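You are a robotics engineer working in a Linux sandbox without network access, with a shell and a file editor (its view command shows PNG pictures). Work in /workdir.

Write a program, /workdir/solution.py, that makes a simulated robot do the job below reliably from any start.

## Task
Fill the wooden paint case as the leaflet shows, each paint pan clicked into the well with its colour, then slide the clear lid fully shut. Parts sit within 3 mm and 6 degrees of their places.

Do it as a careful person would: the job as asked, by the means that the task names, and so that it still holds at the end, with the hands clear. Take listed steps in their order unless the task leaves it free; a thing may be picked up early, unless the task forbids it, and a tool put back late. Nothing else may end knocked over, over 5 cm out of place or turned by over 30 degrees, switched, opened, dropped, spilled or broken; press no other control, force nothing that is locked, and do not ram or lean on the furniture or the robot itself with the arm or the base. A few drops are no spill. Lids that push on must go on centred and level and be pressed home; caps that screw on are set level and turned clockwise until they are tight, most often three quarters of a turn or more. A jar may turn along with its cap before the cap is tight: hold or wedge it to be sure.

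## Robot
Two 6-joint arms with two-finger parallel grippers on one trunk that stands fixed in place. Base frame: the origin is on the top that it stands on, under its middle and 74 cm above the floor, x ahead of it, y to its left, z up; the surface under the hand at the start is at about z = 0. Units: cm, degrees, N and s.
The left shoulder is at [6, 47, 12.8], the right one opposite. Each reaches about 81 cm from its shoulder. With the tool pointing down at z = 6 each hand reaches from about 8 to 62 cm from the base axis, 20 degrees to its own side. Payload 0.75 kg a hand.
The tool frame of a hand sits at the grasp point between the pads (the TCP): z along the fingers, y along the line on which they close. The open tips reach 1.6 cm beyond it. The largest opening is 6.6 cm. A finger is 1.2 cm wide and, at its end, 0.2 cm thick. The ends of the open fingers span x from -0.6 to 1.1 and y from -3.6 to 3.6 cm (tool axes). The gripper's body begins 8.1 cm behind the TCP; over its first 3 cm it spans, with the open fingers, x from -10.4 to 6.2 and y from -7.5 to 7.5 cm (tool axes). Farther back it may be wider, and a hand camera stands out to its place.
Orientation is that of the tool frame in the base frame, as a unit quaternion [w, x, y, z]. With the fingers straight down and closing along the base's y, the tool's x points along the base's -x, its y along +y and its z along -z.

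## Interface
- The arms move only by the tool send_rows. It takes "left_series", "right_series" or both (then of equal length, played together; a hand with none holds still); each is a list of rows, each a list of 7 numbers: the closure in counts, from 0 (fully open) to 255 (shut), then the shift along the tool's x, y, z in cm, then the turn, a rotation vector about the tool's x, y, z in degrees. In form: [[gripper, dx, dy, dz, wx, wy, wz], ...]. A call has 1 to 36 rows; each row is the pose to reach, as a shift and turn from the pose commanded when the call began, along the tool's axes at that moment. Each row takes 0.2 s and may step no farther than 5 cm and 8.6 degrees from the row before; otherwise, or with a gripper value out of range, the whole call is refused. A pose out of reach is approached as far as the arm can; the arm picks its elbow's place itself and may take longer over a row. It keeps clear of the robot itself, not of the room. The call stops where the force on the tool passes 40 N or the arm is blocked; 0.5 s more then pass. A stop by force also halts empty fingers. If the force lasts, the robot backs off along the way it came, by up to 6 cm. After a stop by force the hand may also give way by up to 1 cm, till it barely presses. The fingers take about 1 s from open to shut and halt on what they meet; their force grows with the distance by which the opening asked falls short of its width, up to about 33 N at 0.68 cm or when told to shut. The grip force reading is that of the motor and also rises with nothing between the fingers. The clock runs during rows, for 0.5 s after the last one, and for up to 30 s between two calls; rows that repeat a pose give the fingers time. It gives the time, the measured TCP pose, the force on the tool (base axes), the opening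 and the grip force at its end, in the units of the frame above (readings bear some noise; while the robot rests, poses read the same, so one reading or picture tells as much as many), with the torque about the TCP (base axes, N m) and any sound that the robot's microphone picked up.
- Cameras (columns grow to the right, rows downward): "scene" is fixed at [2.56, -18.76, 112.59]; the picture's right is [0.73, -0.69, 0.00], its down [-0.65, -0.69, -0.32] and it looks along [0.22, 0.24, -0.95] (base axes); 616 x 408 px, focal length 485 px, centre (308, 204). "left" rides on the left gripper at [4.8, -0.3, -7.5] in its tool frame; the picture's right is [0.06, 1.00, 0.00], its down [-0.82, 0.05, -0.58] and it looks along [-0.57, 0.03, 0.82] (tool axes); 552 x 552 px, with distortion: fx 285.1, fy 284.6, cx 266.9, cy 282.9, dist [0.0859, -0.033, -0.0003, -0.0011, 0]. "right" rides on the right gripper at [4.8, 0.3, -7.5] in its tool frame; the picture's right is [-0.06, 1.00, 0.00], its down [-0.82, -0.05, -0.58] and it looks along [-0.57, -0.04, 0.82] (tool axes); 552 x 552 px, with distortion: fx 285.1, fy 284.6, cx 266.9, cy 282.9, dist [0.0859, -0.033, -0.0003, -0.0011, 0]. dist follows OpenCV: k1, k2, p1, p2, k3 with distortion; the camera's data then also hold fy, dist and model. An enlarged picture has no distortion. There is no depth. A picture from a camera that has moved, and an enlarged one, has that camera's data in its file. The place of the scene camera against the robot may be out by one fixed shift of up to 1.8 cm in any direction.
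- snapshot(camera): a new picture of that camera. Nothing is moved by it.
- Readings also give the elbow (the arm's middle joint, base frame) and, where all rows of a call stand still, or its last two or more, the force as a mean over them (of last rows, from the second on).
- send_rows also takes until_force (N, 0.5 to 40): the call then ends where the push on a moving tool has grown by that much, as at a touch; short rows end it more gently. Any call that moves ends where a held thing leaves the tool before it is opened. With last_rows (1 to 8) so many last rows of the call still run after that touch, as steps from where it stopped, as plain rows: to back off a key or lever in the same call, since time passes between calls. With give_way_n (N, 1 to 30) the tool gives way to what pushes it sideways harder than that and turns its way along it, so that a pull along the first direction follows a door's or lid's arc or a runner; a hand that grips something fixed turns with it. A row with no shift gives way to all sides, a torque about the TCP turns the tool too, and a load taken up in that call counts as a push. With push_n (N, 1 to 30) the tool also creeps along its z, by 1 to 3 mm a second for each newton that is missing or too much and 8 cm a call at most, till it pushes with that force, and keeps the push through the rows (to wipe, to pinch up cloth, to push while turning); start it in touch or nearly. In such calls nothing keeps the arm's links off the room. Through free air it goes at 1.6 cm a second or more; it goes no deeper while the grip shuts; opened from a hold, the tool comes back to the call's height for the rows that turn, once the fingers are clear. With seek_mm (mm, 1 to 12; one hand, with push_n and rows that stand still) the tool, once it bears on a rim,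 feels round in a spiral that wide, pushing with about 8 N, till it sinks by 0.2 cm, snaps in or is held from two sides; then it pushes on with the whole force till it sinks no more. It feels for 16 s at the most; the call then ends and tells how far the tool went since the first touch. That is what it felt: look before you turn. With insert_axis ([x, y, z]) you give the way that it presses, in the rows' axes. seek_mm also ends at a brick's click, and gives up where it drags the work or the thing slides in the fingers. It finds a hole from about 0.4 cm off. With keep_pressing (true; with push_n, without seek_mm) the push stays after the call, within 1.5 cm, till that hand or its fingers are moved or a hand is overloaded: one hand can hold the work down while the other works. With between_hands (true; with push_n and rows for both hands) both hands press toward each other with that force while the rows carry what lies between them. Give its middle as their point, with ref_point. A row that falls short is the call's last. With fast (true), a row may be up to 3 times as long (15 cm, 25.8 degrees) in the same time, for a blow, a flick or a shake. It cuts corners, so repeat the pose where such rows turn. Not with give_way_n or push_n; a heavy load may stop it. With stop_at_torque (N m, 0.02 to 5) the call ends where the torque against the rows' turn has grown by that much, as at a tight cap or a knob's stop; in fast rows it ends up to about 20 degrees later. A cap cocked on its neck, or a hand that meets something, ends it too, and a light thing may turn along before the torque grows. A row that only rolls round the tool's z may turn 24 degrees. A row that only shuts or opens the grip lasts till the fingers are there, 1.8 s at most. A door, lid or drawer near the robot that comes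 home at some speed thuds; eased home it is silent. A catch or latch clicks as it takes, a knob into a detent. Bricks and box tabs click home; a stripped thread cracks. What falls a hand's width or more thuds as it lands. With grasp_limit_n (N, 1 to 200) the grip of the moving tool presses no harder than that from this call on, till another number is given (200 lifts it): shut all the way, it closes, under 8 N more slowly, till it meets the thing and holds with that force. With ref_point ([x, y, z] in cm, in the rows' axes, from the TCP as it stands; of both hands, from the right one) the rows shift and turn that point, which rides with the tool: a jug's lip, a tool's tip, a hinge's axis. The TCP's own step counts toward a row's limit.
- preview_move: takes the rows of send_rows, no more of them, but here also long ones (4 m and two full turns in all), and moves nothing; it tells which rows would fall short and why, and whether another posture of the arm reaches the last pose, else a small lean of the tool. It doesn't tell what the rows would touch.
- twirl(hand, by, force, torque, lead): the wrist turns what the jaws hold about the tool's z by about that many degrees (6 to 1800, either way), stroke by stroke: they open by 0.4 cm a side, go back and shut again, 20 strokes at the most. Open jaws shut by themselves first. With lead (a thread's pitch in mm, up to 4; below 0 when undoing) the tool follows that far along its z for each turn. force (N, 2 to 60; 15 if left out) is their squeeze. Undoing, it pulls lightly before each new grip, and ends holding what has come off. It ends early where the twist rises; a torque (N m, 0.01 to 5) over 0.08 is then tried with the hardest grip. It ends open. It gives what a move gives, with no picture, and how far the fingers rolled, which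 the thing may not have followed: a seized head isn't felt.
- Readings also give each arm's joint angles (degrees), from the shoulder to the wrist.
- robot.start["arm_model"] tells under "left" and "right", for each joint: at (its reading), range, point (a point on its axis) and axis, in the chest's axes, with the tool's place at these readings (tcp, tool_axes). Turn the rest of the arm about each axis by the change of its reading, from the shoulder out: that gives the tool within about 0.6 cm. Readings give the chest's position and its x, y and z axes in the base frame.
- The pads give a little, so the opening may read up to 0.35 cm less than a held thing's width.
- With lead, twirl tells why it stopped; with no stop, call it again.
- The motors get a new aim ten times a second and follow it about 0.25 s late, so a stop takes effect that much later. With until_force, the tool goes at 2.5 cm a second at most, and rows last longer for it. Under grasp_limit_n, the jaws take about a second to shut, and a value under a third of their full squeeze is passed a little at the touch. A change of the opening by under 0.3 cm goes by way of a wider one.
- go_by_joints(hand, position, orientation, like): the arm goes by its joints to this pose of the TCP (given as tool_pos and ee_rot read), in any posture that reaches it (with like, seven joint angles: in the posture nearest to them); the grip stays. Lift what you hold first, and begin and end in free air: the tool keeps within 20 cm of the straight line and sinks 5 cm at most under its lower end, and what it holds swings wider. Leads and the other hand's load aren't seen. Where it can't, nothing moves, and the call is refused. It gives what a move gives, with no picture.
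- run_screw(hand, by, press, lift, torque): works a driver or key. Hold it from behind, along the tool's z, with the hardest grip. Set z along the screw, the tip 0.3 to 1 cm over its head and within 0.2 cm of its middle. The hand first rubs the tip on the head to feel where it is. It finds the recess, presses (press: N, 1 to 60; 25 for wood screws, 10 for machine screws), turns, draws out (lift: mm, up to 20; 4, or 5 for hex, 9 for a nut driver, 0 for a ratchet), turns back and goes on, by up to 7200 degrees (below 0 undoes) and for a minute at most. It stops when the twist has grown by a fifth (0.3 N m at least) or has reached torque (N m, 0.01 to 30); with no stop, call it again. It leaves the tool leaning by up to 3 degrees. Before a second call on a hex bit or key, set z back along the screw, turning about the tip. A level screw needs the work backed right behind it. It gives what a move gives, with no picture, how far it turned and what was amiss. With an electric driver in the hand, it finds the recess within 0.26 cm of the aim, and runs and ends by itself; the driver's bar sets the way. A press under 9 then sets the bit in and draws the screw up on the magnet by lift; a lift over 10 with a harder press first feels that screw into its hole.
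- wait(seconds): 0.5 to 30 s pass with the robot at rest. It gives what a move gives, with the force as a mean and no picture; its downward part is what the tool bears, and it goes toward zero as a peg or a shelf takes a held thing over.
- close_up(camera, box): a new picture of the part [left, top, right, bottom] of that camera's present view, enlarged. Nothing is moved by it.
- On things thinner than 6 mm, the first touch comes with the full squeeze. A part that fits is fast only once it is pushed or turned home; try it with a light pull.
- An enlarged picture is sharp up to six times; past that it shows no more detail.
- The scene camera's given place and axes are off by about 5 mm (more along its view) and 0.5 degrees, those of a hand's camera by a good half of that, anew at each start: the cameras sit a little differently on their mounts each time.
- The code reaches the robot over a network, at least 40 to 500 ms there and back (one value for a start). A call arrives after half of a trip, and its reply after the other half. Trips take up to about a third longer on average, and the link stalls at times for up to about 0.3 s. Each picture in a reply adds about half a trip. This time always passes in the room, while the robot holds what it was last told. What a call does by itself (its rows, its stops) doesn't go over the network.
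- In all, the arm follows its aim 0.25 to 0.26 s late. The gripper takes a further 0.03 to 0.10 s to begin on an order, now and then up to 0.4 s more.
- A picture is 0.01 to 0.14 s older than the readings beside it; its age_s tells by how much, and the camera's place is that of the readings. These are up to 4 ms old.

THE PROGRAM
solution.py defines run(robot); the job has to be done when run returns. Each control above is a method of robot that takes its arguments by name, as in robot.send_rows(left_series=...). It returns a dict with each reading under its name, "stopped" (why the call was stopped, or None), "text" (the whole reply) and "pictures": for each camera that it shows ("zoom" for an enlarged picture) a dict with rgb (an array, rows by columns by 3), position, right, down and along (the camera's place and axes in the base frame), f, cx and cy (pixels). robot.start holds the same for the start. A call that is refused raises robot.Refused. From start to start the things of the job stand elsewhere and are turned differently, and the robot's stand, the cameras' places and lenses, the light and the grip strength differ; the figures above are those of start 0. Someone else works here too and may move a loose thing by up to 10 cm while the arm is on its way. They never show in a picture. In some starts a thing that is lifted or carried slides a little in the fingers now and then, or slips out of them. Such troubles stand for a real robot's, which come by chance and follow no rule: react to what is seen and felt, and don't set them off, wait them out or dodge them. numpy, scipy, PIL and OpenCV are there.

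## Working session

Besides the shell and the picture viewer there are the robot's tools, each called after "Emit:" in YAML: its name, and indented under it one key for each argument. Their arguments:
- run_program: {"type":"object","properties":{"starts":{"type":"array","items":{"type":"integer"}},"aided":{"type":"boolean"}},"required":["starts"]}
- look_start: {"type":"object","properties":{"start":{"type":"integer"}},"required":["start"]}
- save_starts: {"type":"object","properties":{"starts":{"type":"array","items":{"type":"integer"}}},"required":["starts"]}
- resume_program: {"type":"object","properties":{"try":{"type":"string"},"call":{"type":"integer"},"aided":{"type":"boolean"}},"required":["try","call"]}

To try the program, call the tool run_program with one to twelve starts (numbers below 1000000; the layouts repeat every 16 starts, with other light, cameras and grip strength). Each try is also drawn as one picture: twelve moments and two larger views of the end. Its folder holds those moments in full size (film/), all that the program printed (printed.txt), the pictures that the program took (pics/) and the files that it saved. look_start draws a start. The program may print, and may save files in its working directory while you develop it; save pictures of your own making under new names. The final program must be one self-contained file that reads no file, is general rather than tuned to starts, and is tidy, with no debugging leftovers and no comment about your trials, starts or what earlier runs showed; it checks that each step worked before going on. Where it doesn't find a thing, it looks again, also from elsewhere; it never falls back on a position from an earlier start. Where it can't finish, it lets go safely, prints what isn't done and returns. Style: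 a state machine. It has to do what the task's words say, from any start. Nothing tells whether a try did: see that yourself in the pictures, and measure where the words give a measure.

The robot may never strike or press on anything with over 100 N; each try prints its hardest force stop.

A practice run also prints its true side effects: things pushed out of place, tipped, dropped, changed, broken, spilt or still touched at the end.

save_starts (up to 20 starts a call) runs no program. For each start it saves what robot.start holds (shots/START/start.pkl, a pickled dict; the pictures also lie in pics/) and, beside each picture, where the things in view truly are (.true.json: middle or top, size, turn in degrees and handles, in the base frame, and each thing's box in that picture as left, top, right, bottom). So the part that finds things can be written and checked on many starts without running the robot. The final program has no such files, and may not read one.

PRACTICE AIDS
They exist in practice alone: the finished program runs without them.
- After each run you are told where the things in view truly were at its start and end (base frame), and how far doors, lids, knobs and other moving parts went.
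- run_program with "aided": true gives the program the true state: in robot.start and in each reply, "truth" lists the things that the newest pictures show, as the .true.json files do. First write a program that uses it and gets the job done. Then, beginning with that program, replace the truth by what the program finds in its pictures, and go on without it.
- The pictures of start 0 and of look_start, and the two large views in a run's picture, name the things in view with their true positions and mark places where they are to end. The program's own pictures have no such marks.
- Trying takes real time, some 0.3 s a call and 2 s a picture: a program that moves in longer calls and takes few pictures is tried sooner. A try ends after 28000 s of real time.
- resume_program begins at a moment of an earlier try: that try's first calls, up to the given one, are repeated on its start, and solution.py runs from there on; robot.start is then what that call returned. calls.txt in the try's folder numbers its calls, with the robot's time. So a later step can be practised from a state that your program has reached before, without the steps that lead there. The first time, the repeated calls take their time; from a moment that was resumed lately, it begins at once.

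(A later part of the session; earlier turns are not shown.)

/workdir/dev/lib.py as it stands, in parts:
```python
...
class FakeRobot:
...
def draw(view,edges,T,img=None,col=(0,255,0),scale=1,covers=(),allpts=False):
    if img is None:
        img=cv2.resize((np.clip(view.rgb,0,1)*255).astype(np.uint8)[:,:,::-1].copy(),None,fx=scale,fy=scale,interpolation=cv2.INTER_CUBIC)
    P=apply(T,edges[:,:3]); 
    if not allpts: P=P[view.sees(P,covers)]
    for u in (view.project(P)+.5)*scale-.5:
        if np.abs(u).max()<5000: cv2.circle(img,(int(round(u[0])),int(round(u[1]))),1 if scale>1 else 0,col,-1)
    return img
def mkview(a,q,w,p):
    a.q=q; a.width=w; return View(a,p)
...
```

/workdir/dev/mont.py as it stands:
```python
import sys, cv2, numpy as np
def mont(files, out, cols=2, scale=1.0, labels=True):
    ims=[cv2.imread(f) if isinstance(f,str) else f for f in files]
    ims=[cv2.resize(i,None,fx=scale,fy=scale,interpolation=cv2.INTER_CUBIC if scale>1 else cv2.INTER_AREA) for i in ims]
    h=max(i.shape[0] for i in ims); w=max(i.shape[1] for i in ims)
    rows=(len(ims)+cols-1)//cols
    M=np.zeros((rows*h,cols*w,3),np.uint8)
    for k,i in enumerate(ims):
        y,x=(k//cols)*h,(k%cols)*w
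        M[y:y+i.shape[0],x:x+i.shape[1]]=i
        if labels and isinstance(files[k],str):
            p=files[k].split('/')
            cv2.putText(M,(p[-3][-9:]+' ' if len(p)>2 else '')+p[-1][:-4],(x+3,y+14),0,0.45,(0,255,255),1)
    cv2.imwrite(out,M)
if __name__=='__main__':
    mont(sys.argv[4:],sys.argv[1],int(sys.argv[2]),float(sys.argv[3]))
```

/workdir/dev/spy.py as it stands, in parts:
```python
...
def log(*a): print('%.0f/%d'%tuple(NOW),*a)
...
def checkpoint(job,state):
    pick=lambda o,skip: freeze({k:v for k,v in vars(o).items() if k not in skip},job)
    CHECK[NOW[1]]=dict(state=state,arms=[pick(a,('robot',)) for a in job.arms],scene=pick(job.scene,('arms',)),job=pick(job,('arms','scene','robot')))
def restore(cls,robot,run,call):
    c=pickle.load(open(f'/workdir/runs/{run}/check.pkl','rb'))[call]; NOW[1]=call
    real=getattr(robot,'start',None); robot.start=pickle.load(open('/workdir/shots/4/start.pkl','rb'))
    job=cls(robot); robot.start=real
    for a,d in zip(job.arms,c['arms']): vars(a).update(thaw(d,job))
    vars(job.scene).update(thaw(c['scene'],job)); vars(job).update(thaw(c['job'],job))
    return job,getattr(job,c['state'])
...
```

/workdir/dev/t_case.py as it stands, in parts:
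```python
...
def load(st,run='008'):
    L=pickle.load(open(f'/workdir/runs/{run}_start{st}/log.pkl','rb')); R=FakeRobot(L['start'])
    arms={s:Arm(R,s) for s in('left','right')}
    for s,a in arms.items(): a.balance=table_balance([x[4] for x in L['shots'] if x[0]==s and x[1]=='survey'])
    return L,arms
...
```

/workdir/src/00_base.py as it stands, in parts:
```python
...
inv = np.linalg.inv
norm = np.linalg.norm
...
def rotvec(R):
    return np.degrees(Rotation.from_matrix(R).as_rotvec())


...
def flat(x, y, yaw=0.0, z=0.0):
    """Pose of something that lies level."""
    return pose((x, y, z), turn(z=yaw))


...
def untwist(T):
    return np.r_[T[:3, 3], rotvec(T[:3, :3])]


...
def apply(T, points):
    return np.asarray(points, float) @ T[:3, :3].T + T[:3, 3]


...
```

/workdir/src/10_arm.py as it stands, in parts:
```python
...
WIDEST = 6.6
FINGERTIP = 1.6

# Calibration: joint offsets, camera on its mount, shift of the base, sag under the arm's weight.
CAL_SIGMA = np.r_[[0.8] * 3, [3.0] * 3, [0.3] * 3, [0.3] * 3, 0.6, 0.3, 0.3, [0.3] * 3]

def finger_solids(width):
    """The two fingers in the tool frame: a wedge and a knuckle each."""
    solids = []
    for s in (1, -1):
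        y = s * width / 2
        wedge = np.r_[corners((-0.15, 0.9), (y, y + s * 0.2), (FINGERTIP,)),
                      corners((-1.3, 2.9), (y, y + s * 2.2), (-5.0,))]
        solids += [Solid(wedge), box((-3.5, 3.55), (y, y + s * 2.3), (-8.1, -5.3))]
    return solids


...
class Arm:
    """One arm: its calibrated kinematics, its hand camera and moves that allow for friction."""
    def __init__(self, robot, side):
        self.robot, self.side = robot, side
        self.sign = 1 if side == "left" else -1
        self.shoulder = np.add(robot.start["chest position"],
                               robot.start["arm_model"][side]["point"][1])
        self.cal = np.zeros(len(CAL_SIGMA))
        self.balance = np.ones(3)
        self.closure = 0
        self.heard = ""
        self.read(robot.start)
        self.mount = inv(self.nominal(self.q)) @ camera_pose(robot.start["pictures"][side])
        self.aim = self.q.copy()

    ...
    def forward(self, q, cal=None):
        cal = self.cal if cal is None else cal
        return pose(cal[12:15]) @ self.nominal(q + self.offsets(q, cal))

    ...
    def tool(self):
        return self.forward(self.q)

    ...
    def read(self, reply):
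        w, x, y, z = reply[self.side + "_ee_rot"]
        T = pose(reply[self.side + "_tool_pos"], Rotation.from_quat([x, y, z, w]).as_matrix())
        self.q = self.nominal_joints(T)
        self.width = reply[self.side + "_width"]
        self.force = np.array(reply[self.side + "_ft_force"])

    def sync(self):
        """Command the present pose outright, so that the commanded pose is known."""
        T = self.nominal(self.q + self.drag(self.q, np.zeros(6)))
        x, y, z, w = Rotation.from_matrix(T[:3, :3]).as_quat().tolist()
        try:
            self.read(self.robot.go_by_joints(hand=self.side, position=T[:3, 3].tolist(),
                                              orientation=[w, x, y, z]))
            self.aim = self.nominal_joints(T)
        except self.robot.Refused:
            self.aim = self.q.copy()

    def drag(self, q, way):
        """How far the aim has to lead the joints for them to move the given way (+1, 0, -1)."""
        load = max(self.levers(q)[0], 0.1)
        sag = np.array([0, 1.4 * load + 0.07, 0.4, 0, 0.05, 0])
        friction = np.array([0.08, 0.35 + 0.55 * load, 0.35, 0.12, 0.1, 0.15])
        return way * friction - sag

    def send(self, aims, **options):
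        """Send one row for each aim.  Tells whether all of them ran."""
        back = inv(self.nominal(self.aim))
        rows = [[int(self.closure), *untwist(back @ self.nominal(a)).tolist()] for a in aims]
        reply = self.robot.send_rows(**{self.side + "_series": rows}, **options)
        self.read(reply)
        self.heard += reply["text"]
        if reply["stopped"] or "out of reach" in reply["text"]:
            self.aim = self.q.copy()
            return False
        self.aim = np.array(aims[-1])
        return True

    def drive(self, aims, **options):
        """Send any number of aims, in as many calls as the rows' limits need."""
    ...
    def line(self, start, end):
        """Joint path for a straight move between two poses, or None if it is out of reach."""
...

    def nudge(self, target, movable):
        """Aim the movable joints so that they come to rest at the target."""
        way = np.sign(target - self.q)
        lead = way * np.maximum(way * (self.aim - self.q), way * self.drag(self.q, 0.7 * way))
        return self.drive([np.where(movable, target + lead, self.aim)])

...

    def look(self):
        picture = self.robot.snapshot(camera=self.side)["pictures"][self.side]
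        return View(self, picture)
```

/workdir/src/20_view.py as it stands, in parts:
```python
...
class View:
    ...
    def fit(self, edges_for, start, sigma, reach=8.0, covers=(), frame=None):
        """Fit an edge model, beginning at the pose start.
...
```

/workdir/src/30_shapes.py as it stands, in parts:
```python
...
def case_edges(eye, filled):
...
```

View /workdir/runs/010_start4/film.png

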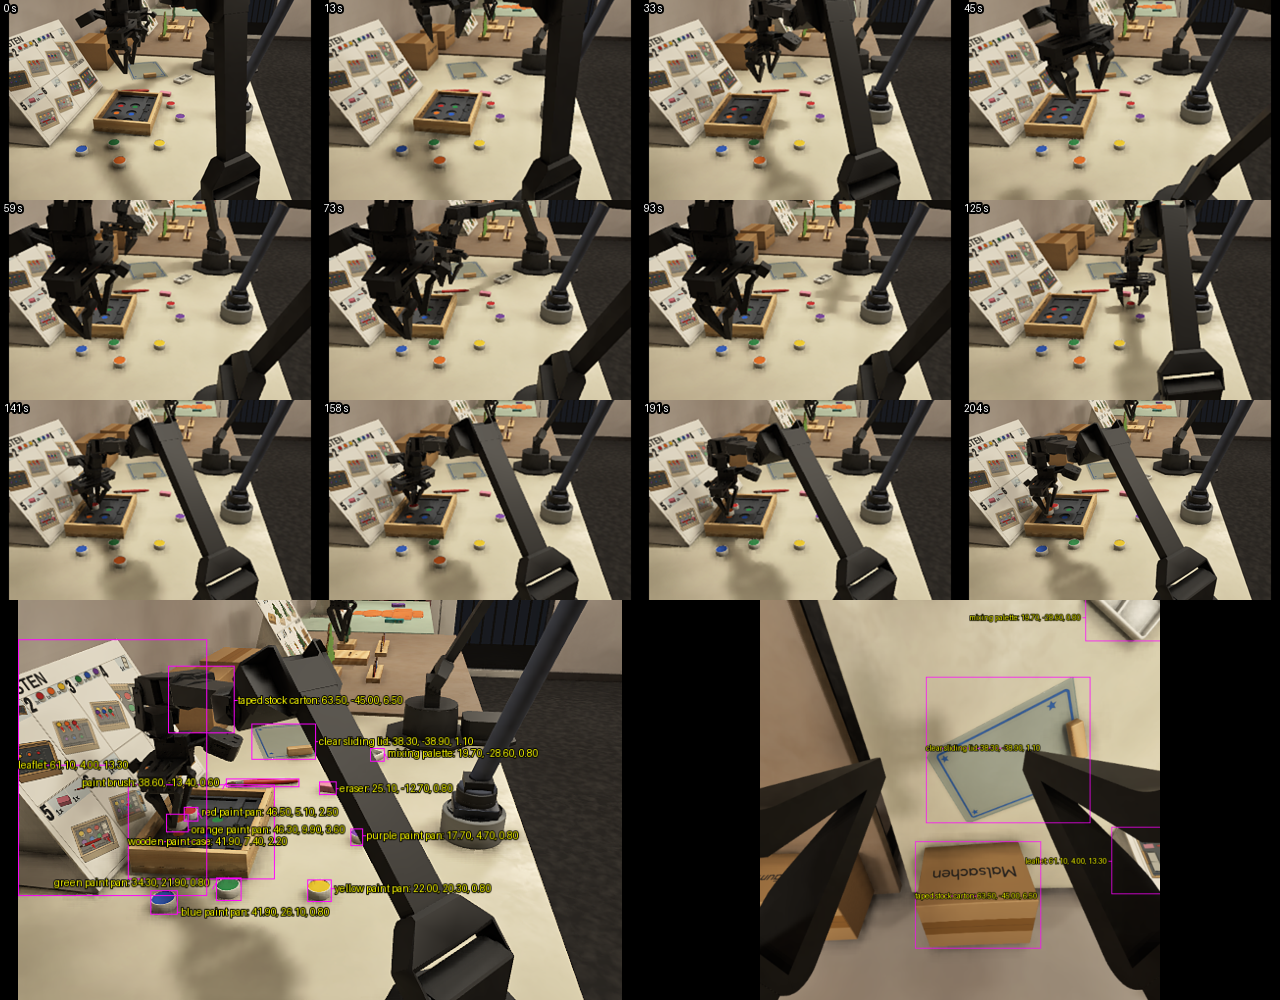

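```bash
cd /workdir
cat dev/t_plan.py; python3 - <<'E'
import json,glob
for s in range(16):
    T={}
    for f in glob.glob(f'/workdir/shots/{s}/pics/*.true.json'):
        for t in json.load(open(f))['things']: T[t['name']]=t
    print(s,*['%s %s %s |'%(n.split()[-1],T[n]['centre'][:2],T[n]['yaw']) for n in ('wooden paint case','clear sliding lid','leaflet','taped stock carton') if n in T], [n for n in T if not any(k in n for k in('pan','case','lid','leaflet','carton','palette','brush','eraser'))])
E
```

```text
exec(open('/workdir/dev/lib.py').read())
import json
def layout(s):
    T={}
    for f in glob.glob(f'/workdir/shots/{s}/**/*.true.json',recursive=True):
        d=json.load(open(f)); d=d if isinstance(d,list) else d.get('things',d)
        for t in d: T[t['name']]=flat(*t['centre'][:2],t['yaw'])
    st=pickle.load(open(f'/workdir/shots/{s}/start.pkl','rb')); arms=[Arm(FakeRobot(st),x) for x in('left','right')]
    for a in arms: a.q=a.joints(tool_down((26,47*a.sign,26)))
    sc=Scene(arms); sc.case=T[LONG['case']]; sc.fixtures.append(LEAFLET.at(T.get('leaflet',flat(61,21,-90))))
    sc.fixtures.append(CARTON.at(T.get(LONG['carton'],flat(T['leaflet'][0,3]+2.5 if 'leaflet' in T else 63,-45,-88))@flat(0,0,90)))
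    sc.loose={n:T[LONG[n]] for n in PARTS if LONG[n] in T}; return sc
if __name__=='__main__':
  for s in range(16):
    sc=layout(s); out=[]; t0=time.time()
    for n in PARTS:
        if n in sc.loose:
            G=sc.case@PARTS[n].seat
            p=sc.plan(n,sc.loose[n],G)
            if p:
                pitch=tilt_of(p.hold@pose(R=turn(x=180))); out.append(f'{n[:3]} {p.arm.side[0]}{pitch:.0f} {p.cost:.1f}')
                a=p.arm; q0=a.q; sol=sc.obstacles(a)
                try:
                    path=sc.route(a,raised(p.source@inv(p.hold),HOVER),hand_points(p.opening),sol); a.q=path[-1]
                    path=sc.route(a,raised(p.target@inv(p.hold),4.3),np.r_[hand_points(p.width),load_points(PARTS[n].solids,p.hold)],sc.obstacles(a,[n]),p.hold)
                    out[-1]+=' z%.0f'%max(a.forward(q)[2,3] for q in path)
                except Trouble as e: out[-1]+=' ROUTE'
                a.q=q0
            else: out.append(n[:3]+' NONE')
            del sc.loose[n]
        sc.filled.append(n)
    print(s,' | '.join(out),round(time.time()-t0,1))
0 case [37.6, 20.8] 89.0 | lid [34.1, -29.5] 77.0 | carton [63.5, -75.0] -92.0 | []
1 case [36.3, -0.8] -5.0 | lid [34.9, -31.1] -137.0 | leaflet [60.8, 2.5] -92.0 | []
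2 case [34.1, 9.2] 95.0 | lid [34.1, -22.0] -95.0 | leaflet [60.7, 9.4] -92.0 | carton [63.5, -75.0] -92.0 | []
3 case [31.3, 3.3] -92.0 | lid [24.1, -39.0] 73.0 | leaflet [56.2, 2.2] -89.0 | []
4 case [34.0, 4.0] -90.0 | lid [38.3, -38.9] 113.0 | leaflet [61.1, 4.0] -90.0 | []
5 case [34.0, 4.0] -90.0 | lid [27.0, -31.1] 84.0 | leaflet [60.6, 3.9] -91.0 | []
6 case [37.6, 5.3] -99.0 | lid [35.3, -26.9] -100.0 | leaflet [61.2, 6.9] -89.0 | []
7 case [24.0, 4.0] -90.0 | lid [25.3, -25.3] -83.0 | leaflet [51.3, 3.8] -89.0 | carton [53.5, -45.0] -88.0 | []
8 case [33.8, 3.2] -78.0 | lid [28.7, -28.3] -164.0 | leaflet [59.8, -1.1] -94.0 | []
9 case [36.9, 3.0] -101.0 | lid [29.9, -33.0] 168.0 | leaflet [60.6, 3.0] -93.0 | []
10 case [35.3, 0.5] -92.0 | lid [38.3, -26.3] -111.0 | leaflet [60.7, 10.6] -89.0 | []
11 case [36.3, 5.0] -89.0 | lid [32.8, -25.0] -129.0 | leaflet [60.6, -4.6] -89.0 | []
12 case [34.0, 4.0] -90.0 | lid [40.8, -25.5] -87.0 | leaflet [61.2, 5.2] -91.0 | []
13 case [30.8, 10.9] -4.0 | lid [30.0, -30.5] 161.0 | leaflet [55.5, 6.2] -86.0 | carton [58.5, -40.0] -88.0 | []
14 case [37.1, -5.6] -75.0 | lid [40.0, -32.6] -91.0 | leaflet [60.2, -4.7] -91.0 | []
15 case [33.7, 4.0] -91.0 | lid [36.6, -22.2] -94.0 | leaflet [59.4, -2.0] -93.0 | []
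```

```bash
cd /workdir; cat >> dev/lib.py <<'E'
def shots(run):
    L=pickle.load(open(f'/workdir/runs/{run}/log.pkl','rb')); st=pickle.load(open('/workdir/shots/4/start.pkl','rb')); out={}
    for s in L['shots']:
        a=Arm(FakeRobot(st),s['side']); a.cal=s['cal']; a.balance=s['balance']; a.mount=s['mount']; a.shoulder=s['shoulder']
        out[s['call']]=mkview(a,s['q'],s['width'],s['picture'])
    return out
def tile(ims,cols,path='/workdir/tmp/a.png',scale=1):
    ims=list(ims)+[np.zeros_like(ims[0])]*(-len(ims)%cols)
    cv2.imwrite(path,cv2.resize(np.vstack([np.hstack(ims[i:i+cols]) for i in range(0,len(ims),cols)]),None,fx=scale,fy=scale,interpolation=cv2.INTER_AREA))
E
cat > dev/t1.py <<'E'
exec(open('/workdir/dev/lib.py').read())
V=shots('009_start4'); case=flat(34.45,3.87,-89.97); ims=[]
for c,filled in((145,['red','orange']),(147,['red','orange']),(158,['red','orange']),(160,['red','orange']),(171,['red','orange']),(173,['red','orange'])):
    if c>150: filled=filled+['palette']
    if c>165: filled=filled+['eraser']
    v=V[c]; f=v.fit(lambda e:case_edges(e,filled),case,[.6,.6,.15,.35,.35,3],9); print(c,f.score,f.count,untwist(inv(case)@f.pose),np.sqrt(np.diag(inv(f.weight+1e-3*np.eye(6)))))
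    ims.append(draw(v,case_edges(apply(inv(case),v.eye),filled),case))
tile(ims,3)
E
python3 dev/t1.py
```

```text
145 0.7481481481481481 101 [-0.05  0.01  0.01  0.    0.11  0.05] [0.03 0.01 0.07 0.5  0.44 0.07]
147 0.87 87 [ 0.03 -0.33  0.45  0.05 -0.39 -0.01] [0.03 0.05 0.06 0.72 0.44 0.09]
158 0.7567567567567568 168 [-0.01  0.03  0.09 -0.01 -0.42  0.06] [0.02 0.02 0.04 0.4  0.2  0.06]
160 0.5958549222797928 115 [ 0.06  0.01  0.2  -0.16 -1.04 -0.13] [0.02 0.02 0.06 0.4  0.26 0.08]
171 0.7664670658682635 128 [-0.02  0.03  0.03  0.36 -0.12  0.04] [0.01 0.01 0.01 0.4  0.25 0.12]
173 0.7407407407407407 80 [-0.08  0.04  0.    0.25 -0.05 -0.11] [0.01 0.01 0.02 0.35 0.13 0.14]
```

View /workdir/tmp/a.png

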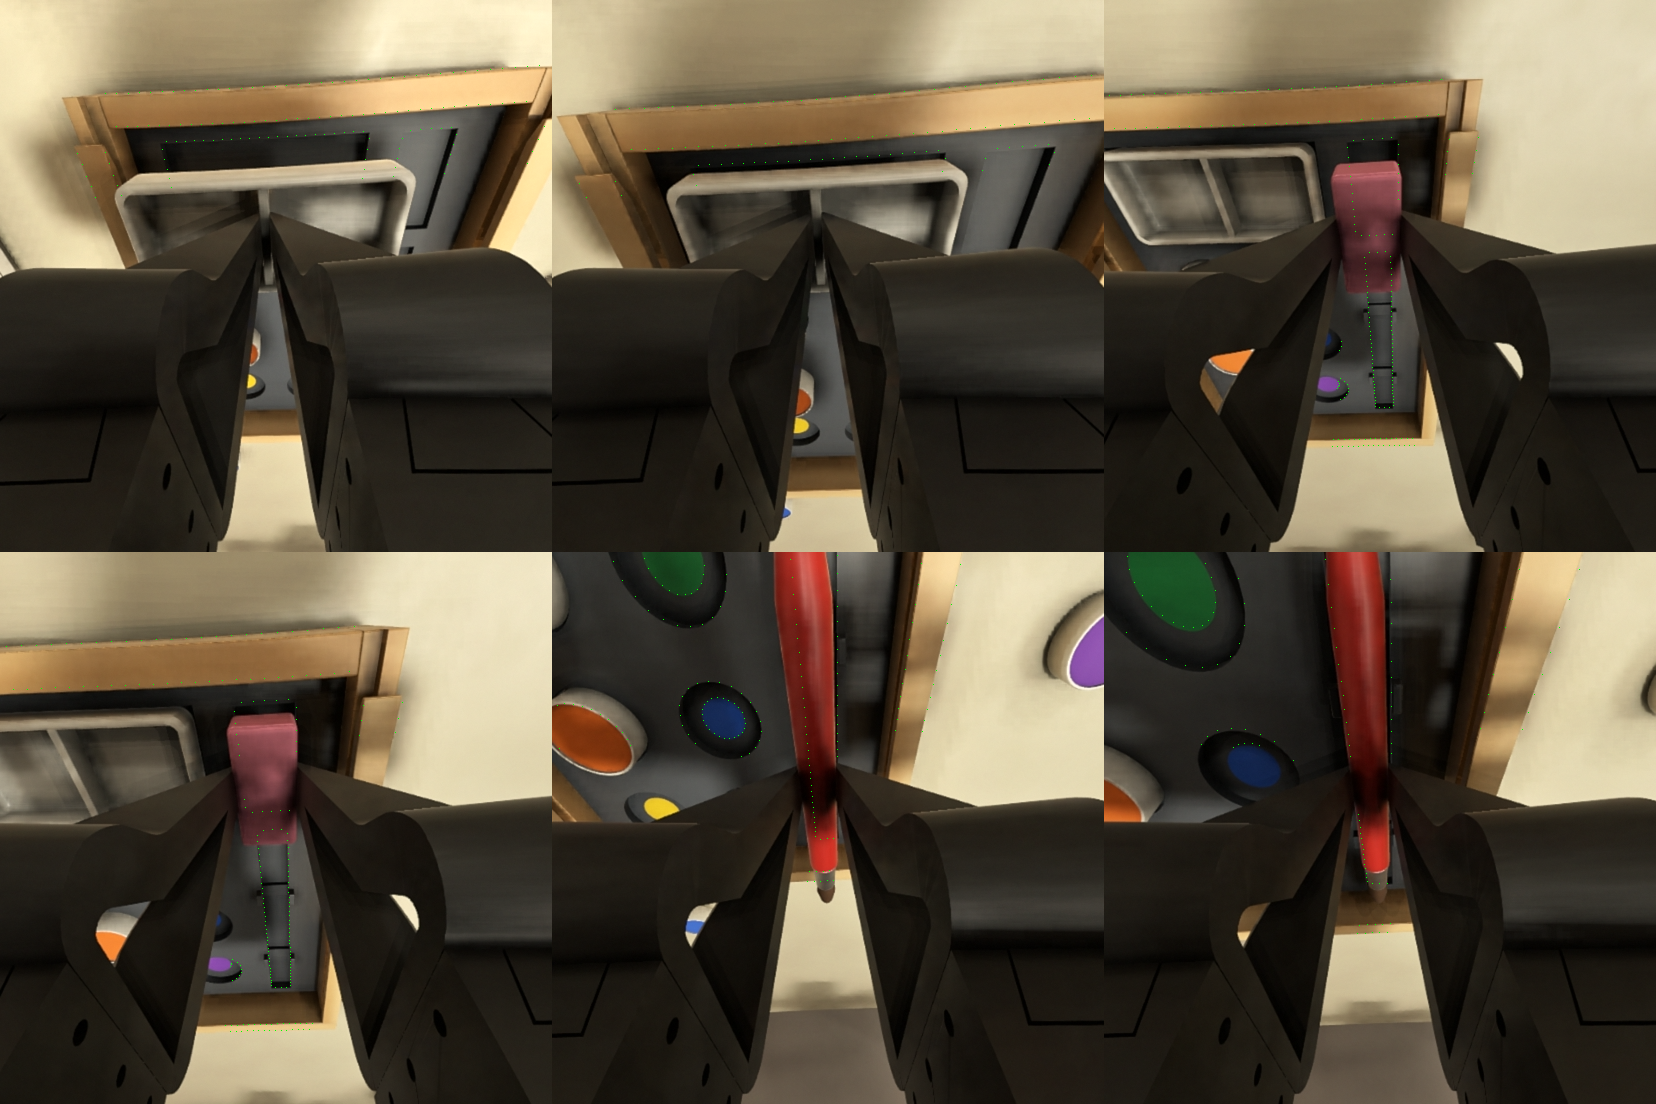

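```bash
cd /workdir; python3 - <<'E'
import re
p='src/10_arm.py'; s=open(p).read()
s=s.replace('''FINGERTIP = 1.6
''','''FINGERTIP = 1.6
STIFFNESS = np.array([75.0, 460.0, 395.0, 18.0, 65.0, 18.0])  # N cm for each degree of lag
''')
s=s.replace('''        self.force = np.array(reply[self.side + "_ft_force"])
''','')
s=s.replace('''        self.heard += reply["text"]
''','''        self.heard += [line for line in reply["text"].splitlines() if line.startswith("heard")]
''').replace('self.heard = ""','self.heard = []')
a=s.index('    def nudge(self'); b=s.index('    def look(self)')
s=s[:a]+'''    def rest(self):
        """The aim at which no joint creeps."""
        return self.q + self.drag(self.q, 0)

    def slopes(self, point):
        """How a point that rides with the tool shifts, and the tool turns, for a degree of each joint."""
        T = self.tool
        moved = [self.forward(self.q + d) for d in 0.1 * np.eye(6)]
        return np.array([np.r_[apply(M, point) - apply(T, point), rotvec(M[:3, :3] @ T[:3, :3].T)]
                         for M in moved]).T / 0.1

    def miss(self, goal, point):
        """How far such a point, and the tool's turn, are from where they would be at the goal."""
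        T = self.tool
        return np.r_[apply(T, point) - apply(goal, point), rotvec(T[:3, :3] @ goal[:3, :3].T)]

    def led(self, change):
        """The aim at which the joints make a small change and the others stay."""
        way = np.sign(change)
        lead = way * np.maximum(way * (self.aim - self.q), way * self.drag(self.q, 0.7 * way))
        return np.where(np.abs(change) > 0.02, self.q + change + lead, self.rest())

    def settle(self, goal, point, tolerance, tries=6):
        """Bring a point that rides with the tool to where it is when the tool is at goal.

        tolerance holds the shifts and turns allowed, in base axes.  The large joints stick and
        slip, so the wrist does as much as it can.  Tells whether the tolerance was met.
        """
        for _ in range(tries):
            error = self.miss(goal, point) / tolerance
            if np.abs(error).max() < 1:
                break
            slopes = self.slopes(point) / np.array(tolerance)[:, None]
            for joints in ([4], [3], [5], [3, 4], [3, 4, 5], [1, 3, 4, 5], [0, 1, 3, 4, 5], list(range(6))):
                change = np.zeros(6)
                change[joints] = np.linalg.lstsq(slopes[:, joints], -error, rcond=1e-3)[0]
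                if np.abs(error + slopes @ change).max() < 0.7:
                    break
            if not self.drive([self.led(change)]):
                break
        return np.abs(self.miss(goal, point) / tolerance).max() < 1

    def load(self):
        """The downward force that the shoulder's lag stands for."""
        lag = (self.aim - self.q - self.drag(self.q, 1))[1]
        return lag * STIFFNESS[1] / norm(self.tool[:2, 3] - self.shoulder[:2])

    def lower(self, goal, point, force=6.0, step=0.3):
        """Go down to the goal in small steps by the shoulder, while the wrist steers the point.

        Ends early where the tool bears on something.  Gives the height that is left.
        """
        weights, joints = 1 / np.array([0.05, 0.05, 0.05, 2.0, 2.0, 0.7]), [0, 1, 3, 4, 5]
        for _ in range(10):
            error = self.miss(goal, point)
            log('   lower', error, round(self.load(), 1))  #dev
            if error[2] < 0.1 or self.load() > force:
                break
            error[2] = min(error[2], step)
            change = np.zeros(6)
            slopes = self.slopes(point)[:, joints] * weights[:, None]
            change[joints] = np.linalg.lstsq(slopes, -error * weights, rcond=1e-3)[0]
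            if not self.drive([self.led(change)]):
                break
        return self.miss(goal, point)[2]

    def bear(self, force, point):
        """The aim at which a point that touches something pushes on it with the force (base axes)."""
        torque = np.degrees(self.slopes(point)[:3].T @ force)
        lag = torque / STIFFNESS
        return self.q + lag + self.drag(self.q, np.clip(lag / 0.3, -1, 1) * (1, 1, 0, 0, 0, 0))

    def grip(self, width, aim=None):
        """Open or shut the fingers to a width."""
        self.closure = closure_for(width)
        self.drive([self.rest() if aim is None else aim] * 2)

'''+s[b:]
s=s.replace('self.q + self.drag(self.q, np.zeros(6))','self.rest()')
s=s.replace('''def finger_solids(width):''','''def closure_for(width):
    return round(255 * np.clip(1 - width / WIDEST, 0, 1))


def finger_solids(width):''')
open(p,'w').write(s.rstrip()+'\n')
E
grep -n "def grip" -A6 src/10_arm.py; grep -n "send_rows" runs/010_start4/calls.txt | sed -n '28,40p'
```

```text
296:    def grip(self, width, aim=None):
297-        """Open or shut the fingers to a width."""
298-        self.closure = closure_for(width)
299-        self.drive([self.rest() if aim is None else aim] * 2)
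300-
301-    def look(self):
302-        picture = self.robot.snapshot(camera=self.side)["pictures"][self.side]
51:51 81.1 s send_rows
52:52 81.9 s send_rows
54:54 84.0 s send_rows
56:56 86.3 s send_rows
58:58 88.4 s send_rows
60:60 90.9 s send_rows
62:62 92.8 s send_rows
64:64 118.1 s send_rows
65:65 122.5 s send_rows
67:67 124.0 s send_rows
68:68 125.4 s send_rows
69:69 126.6 s send_rows
70:70 127.8 s send_rows
```

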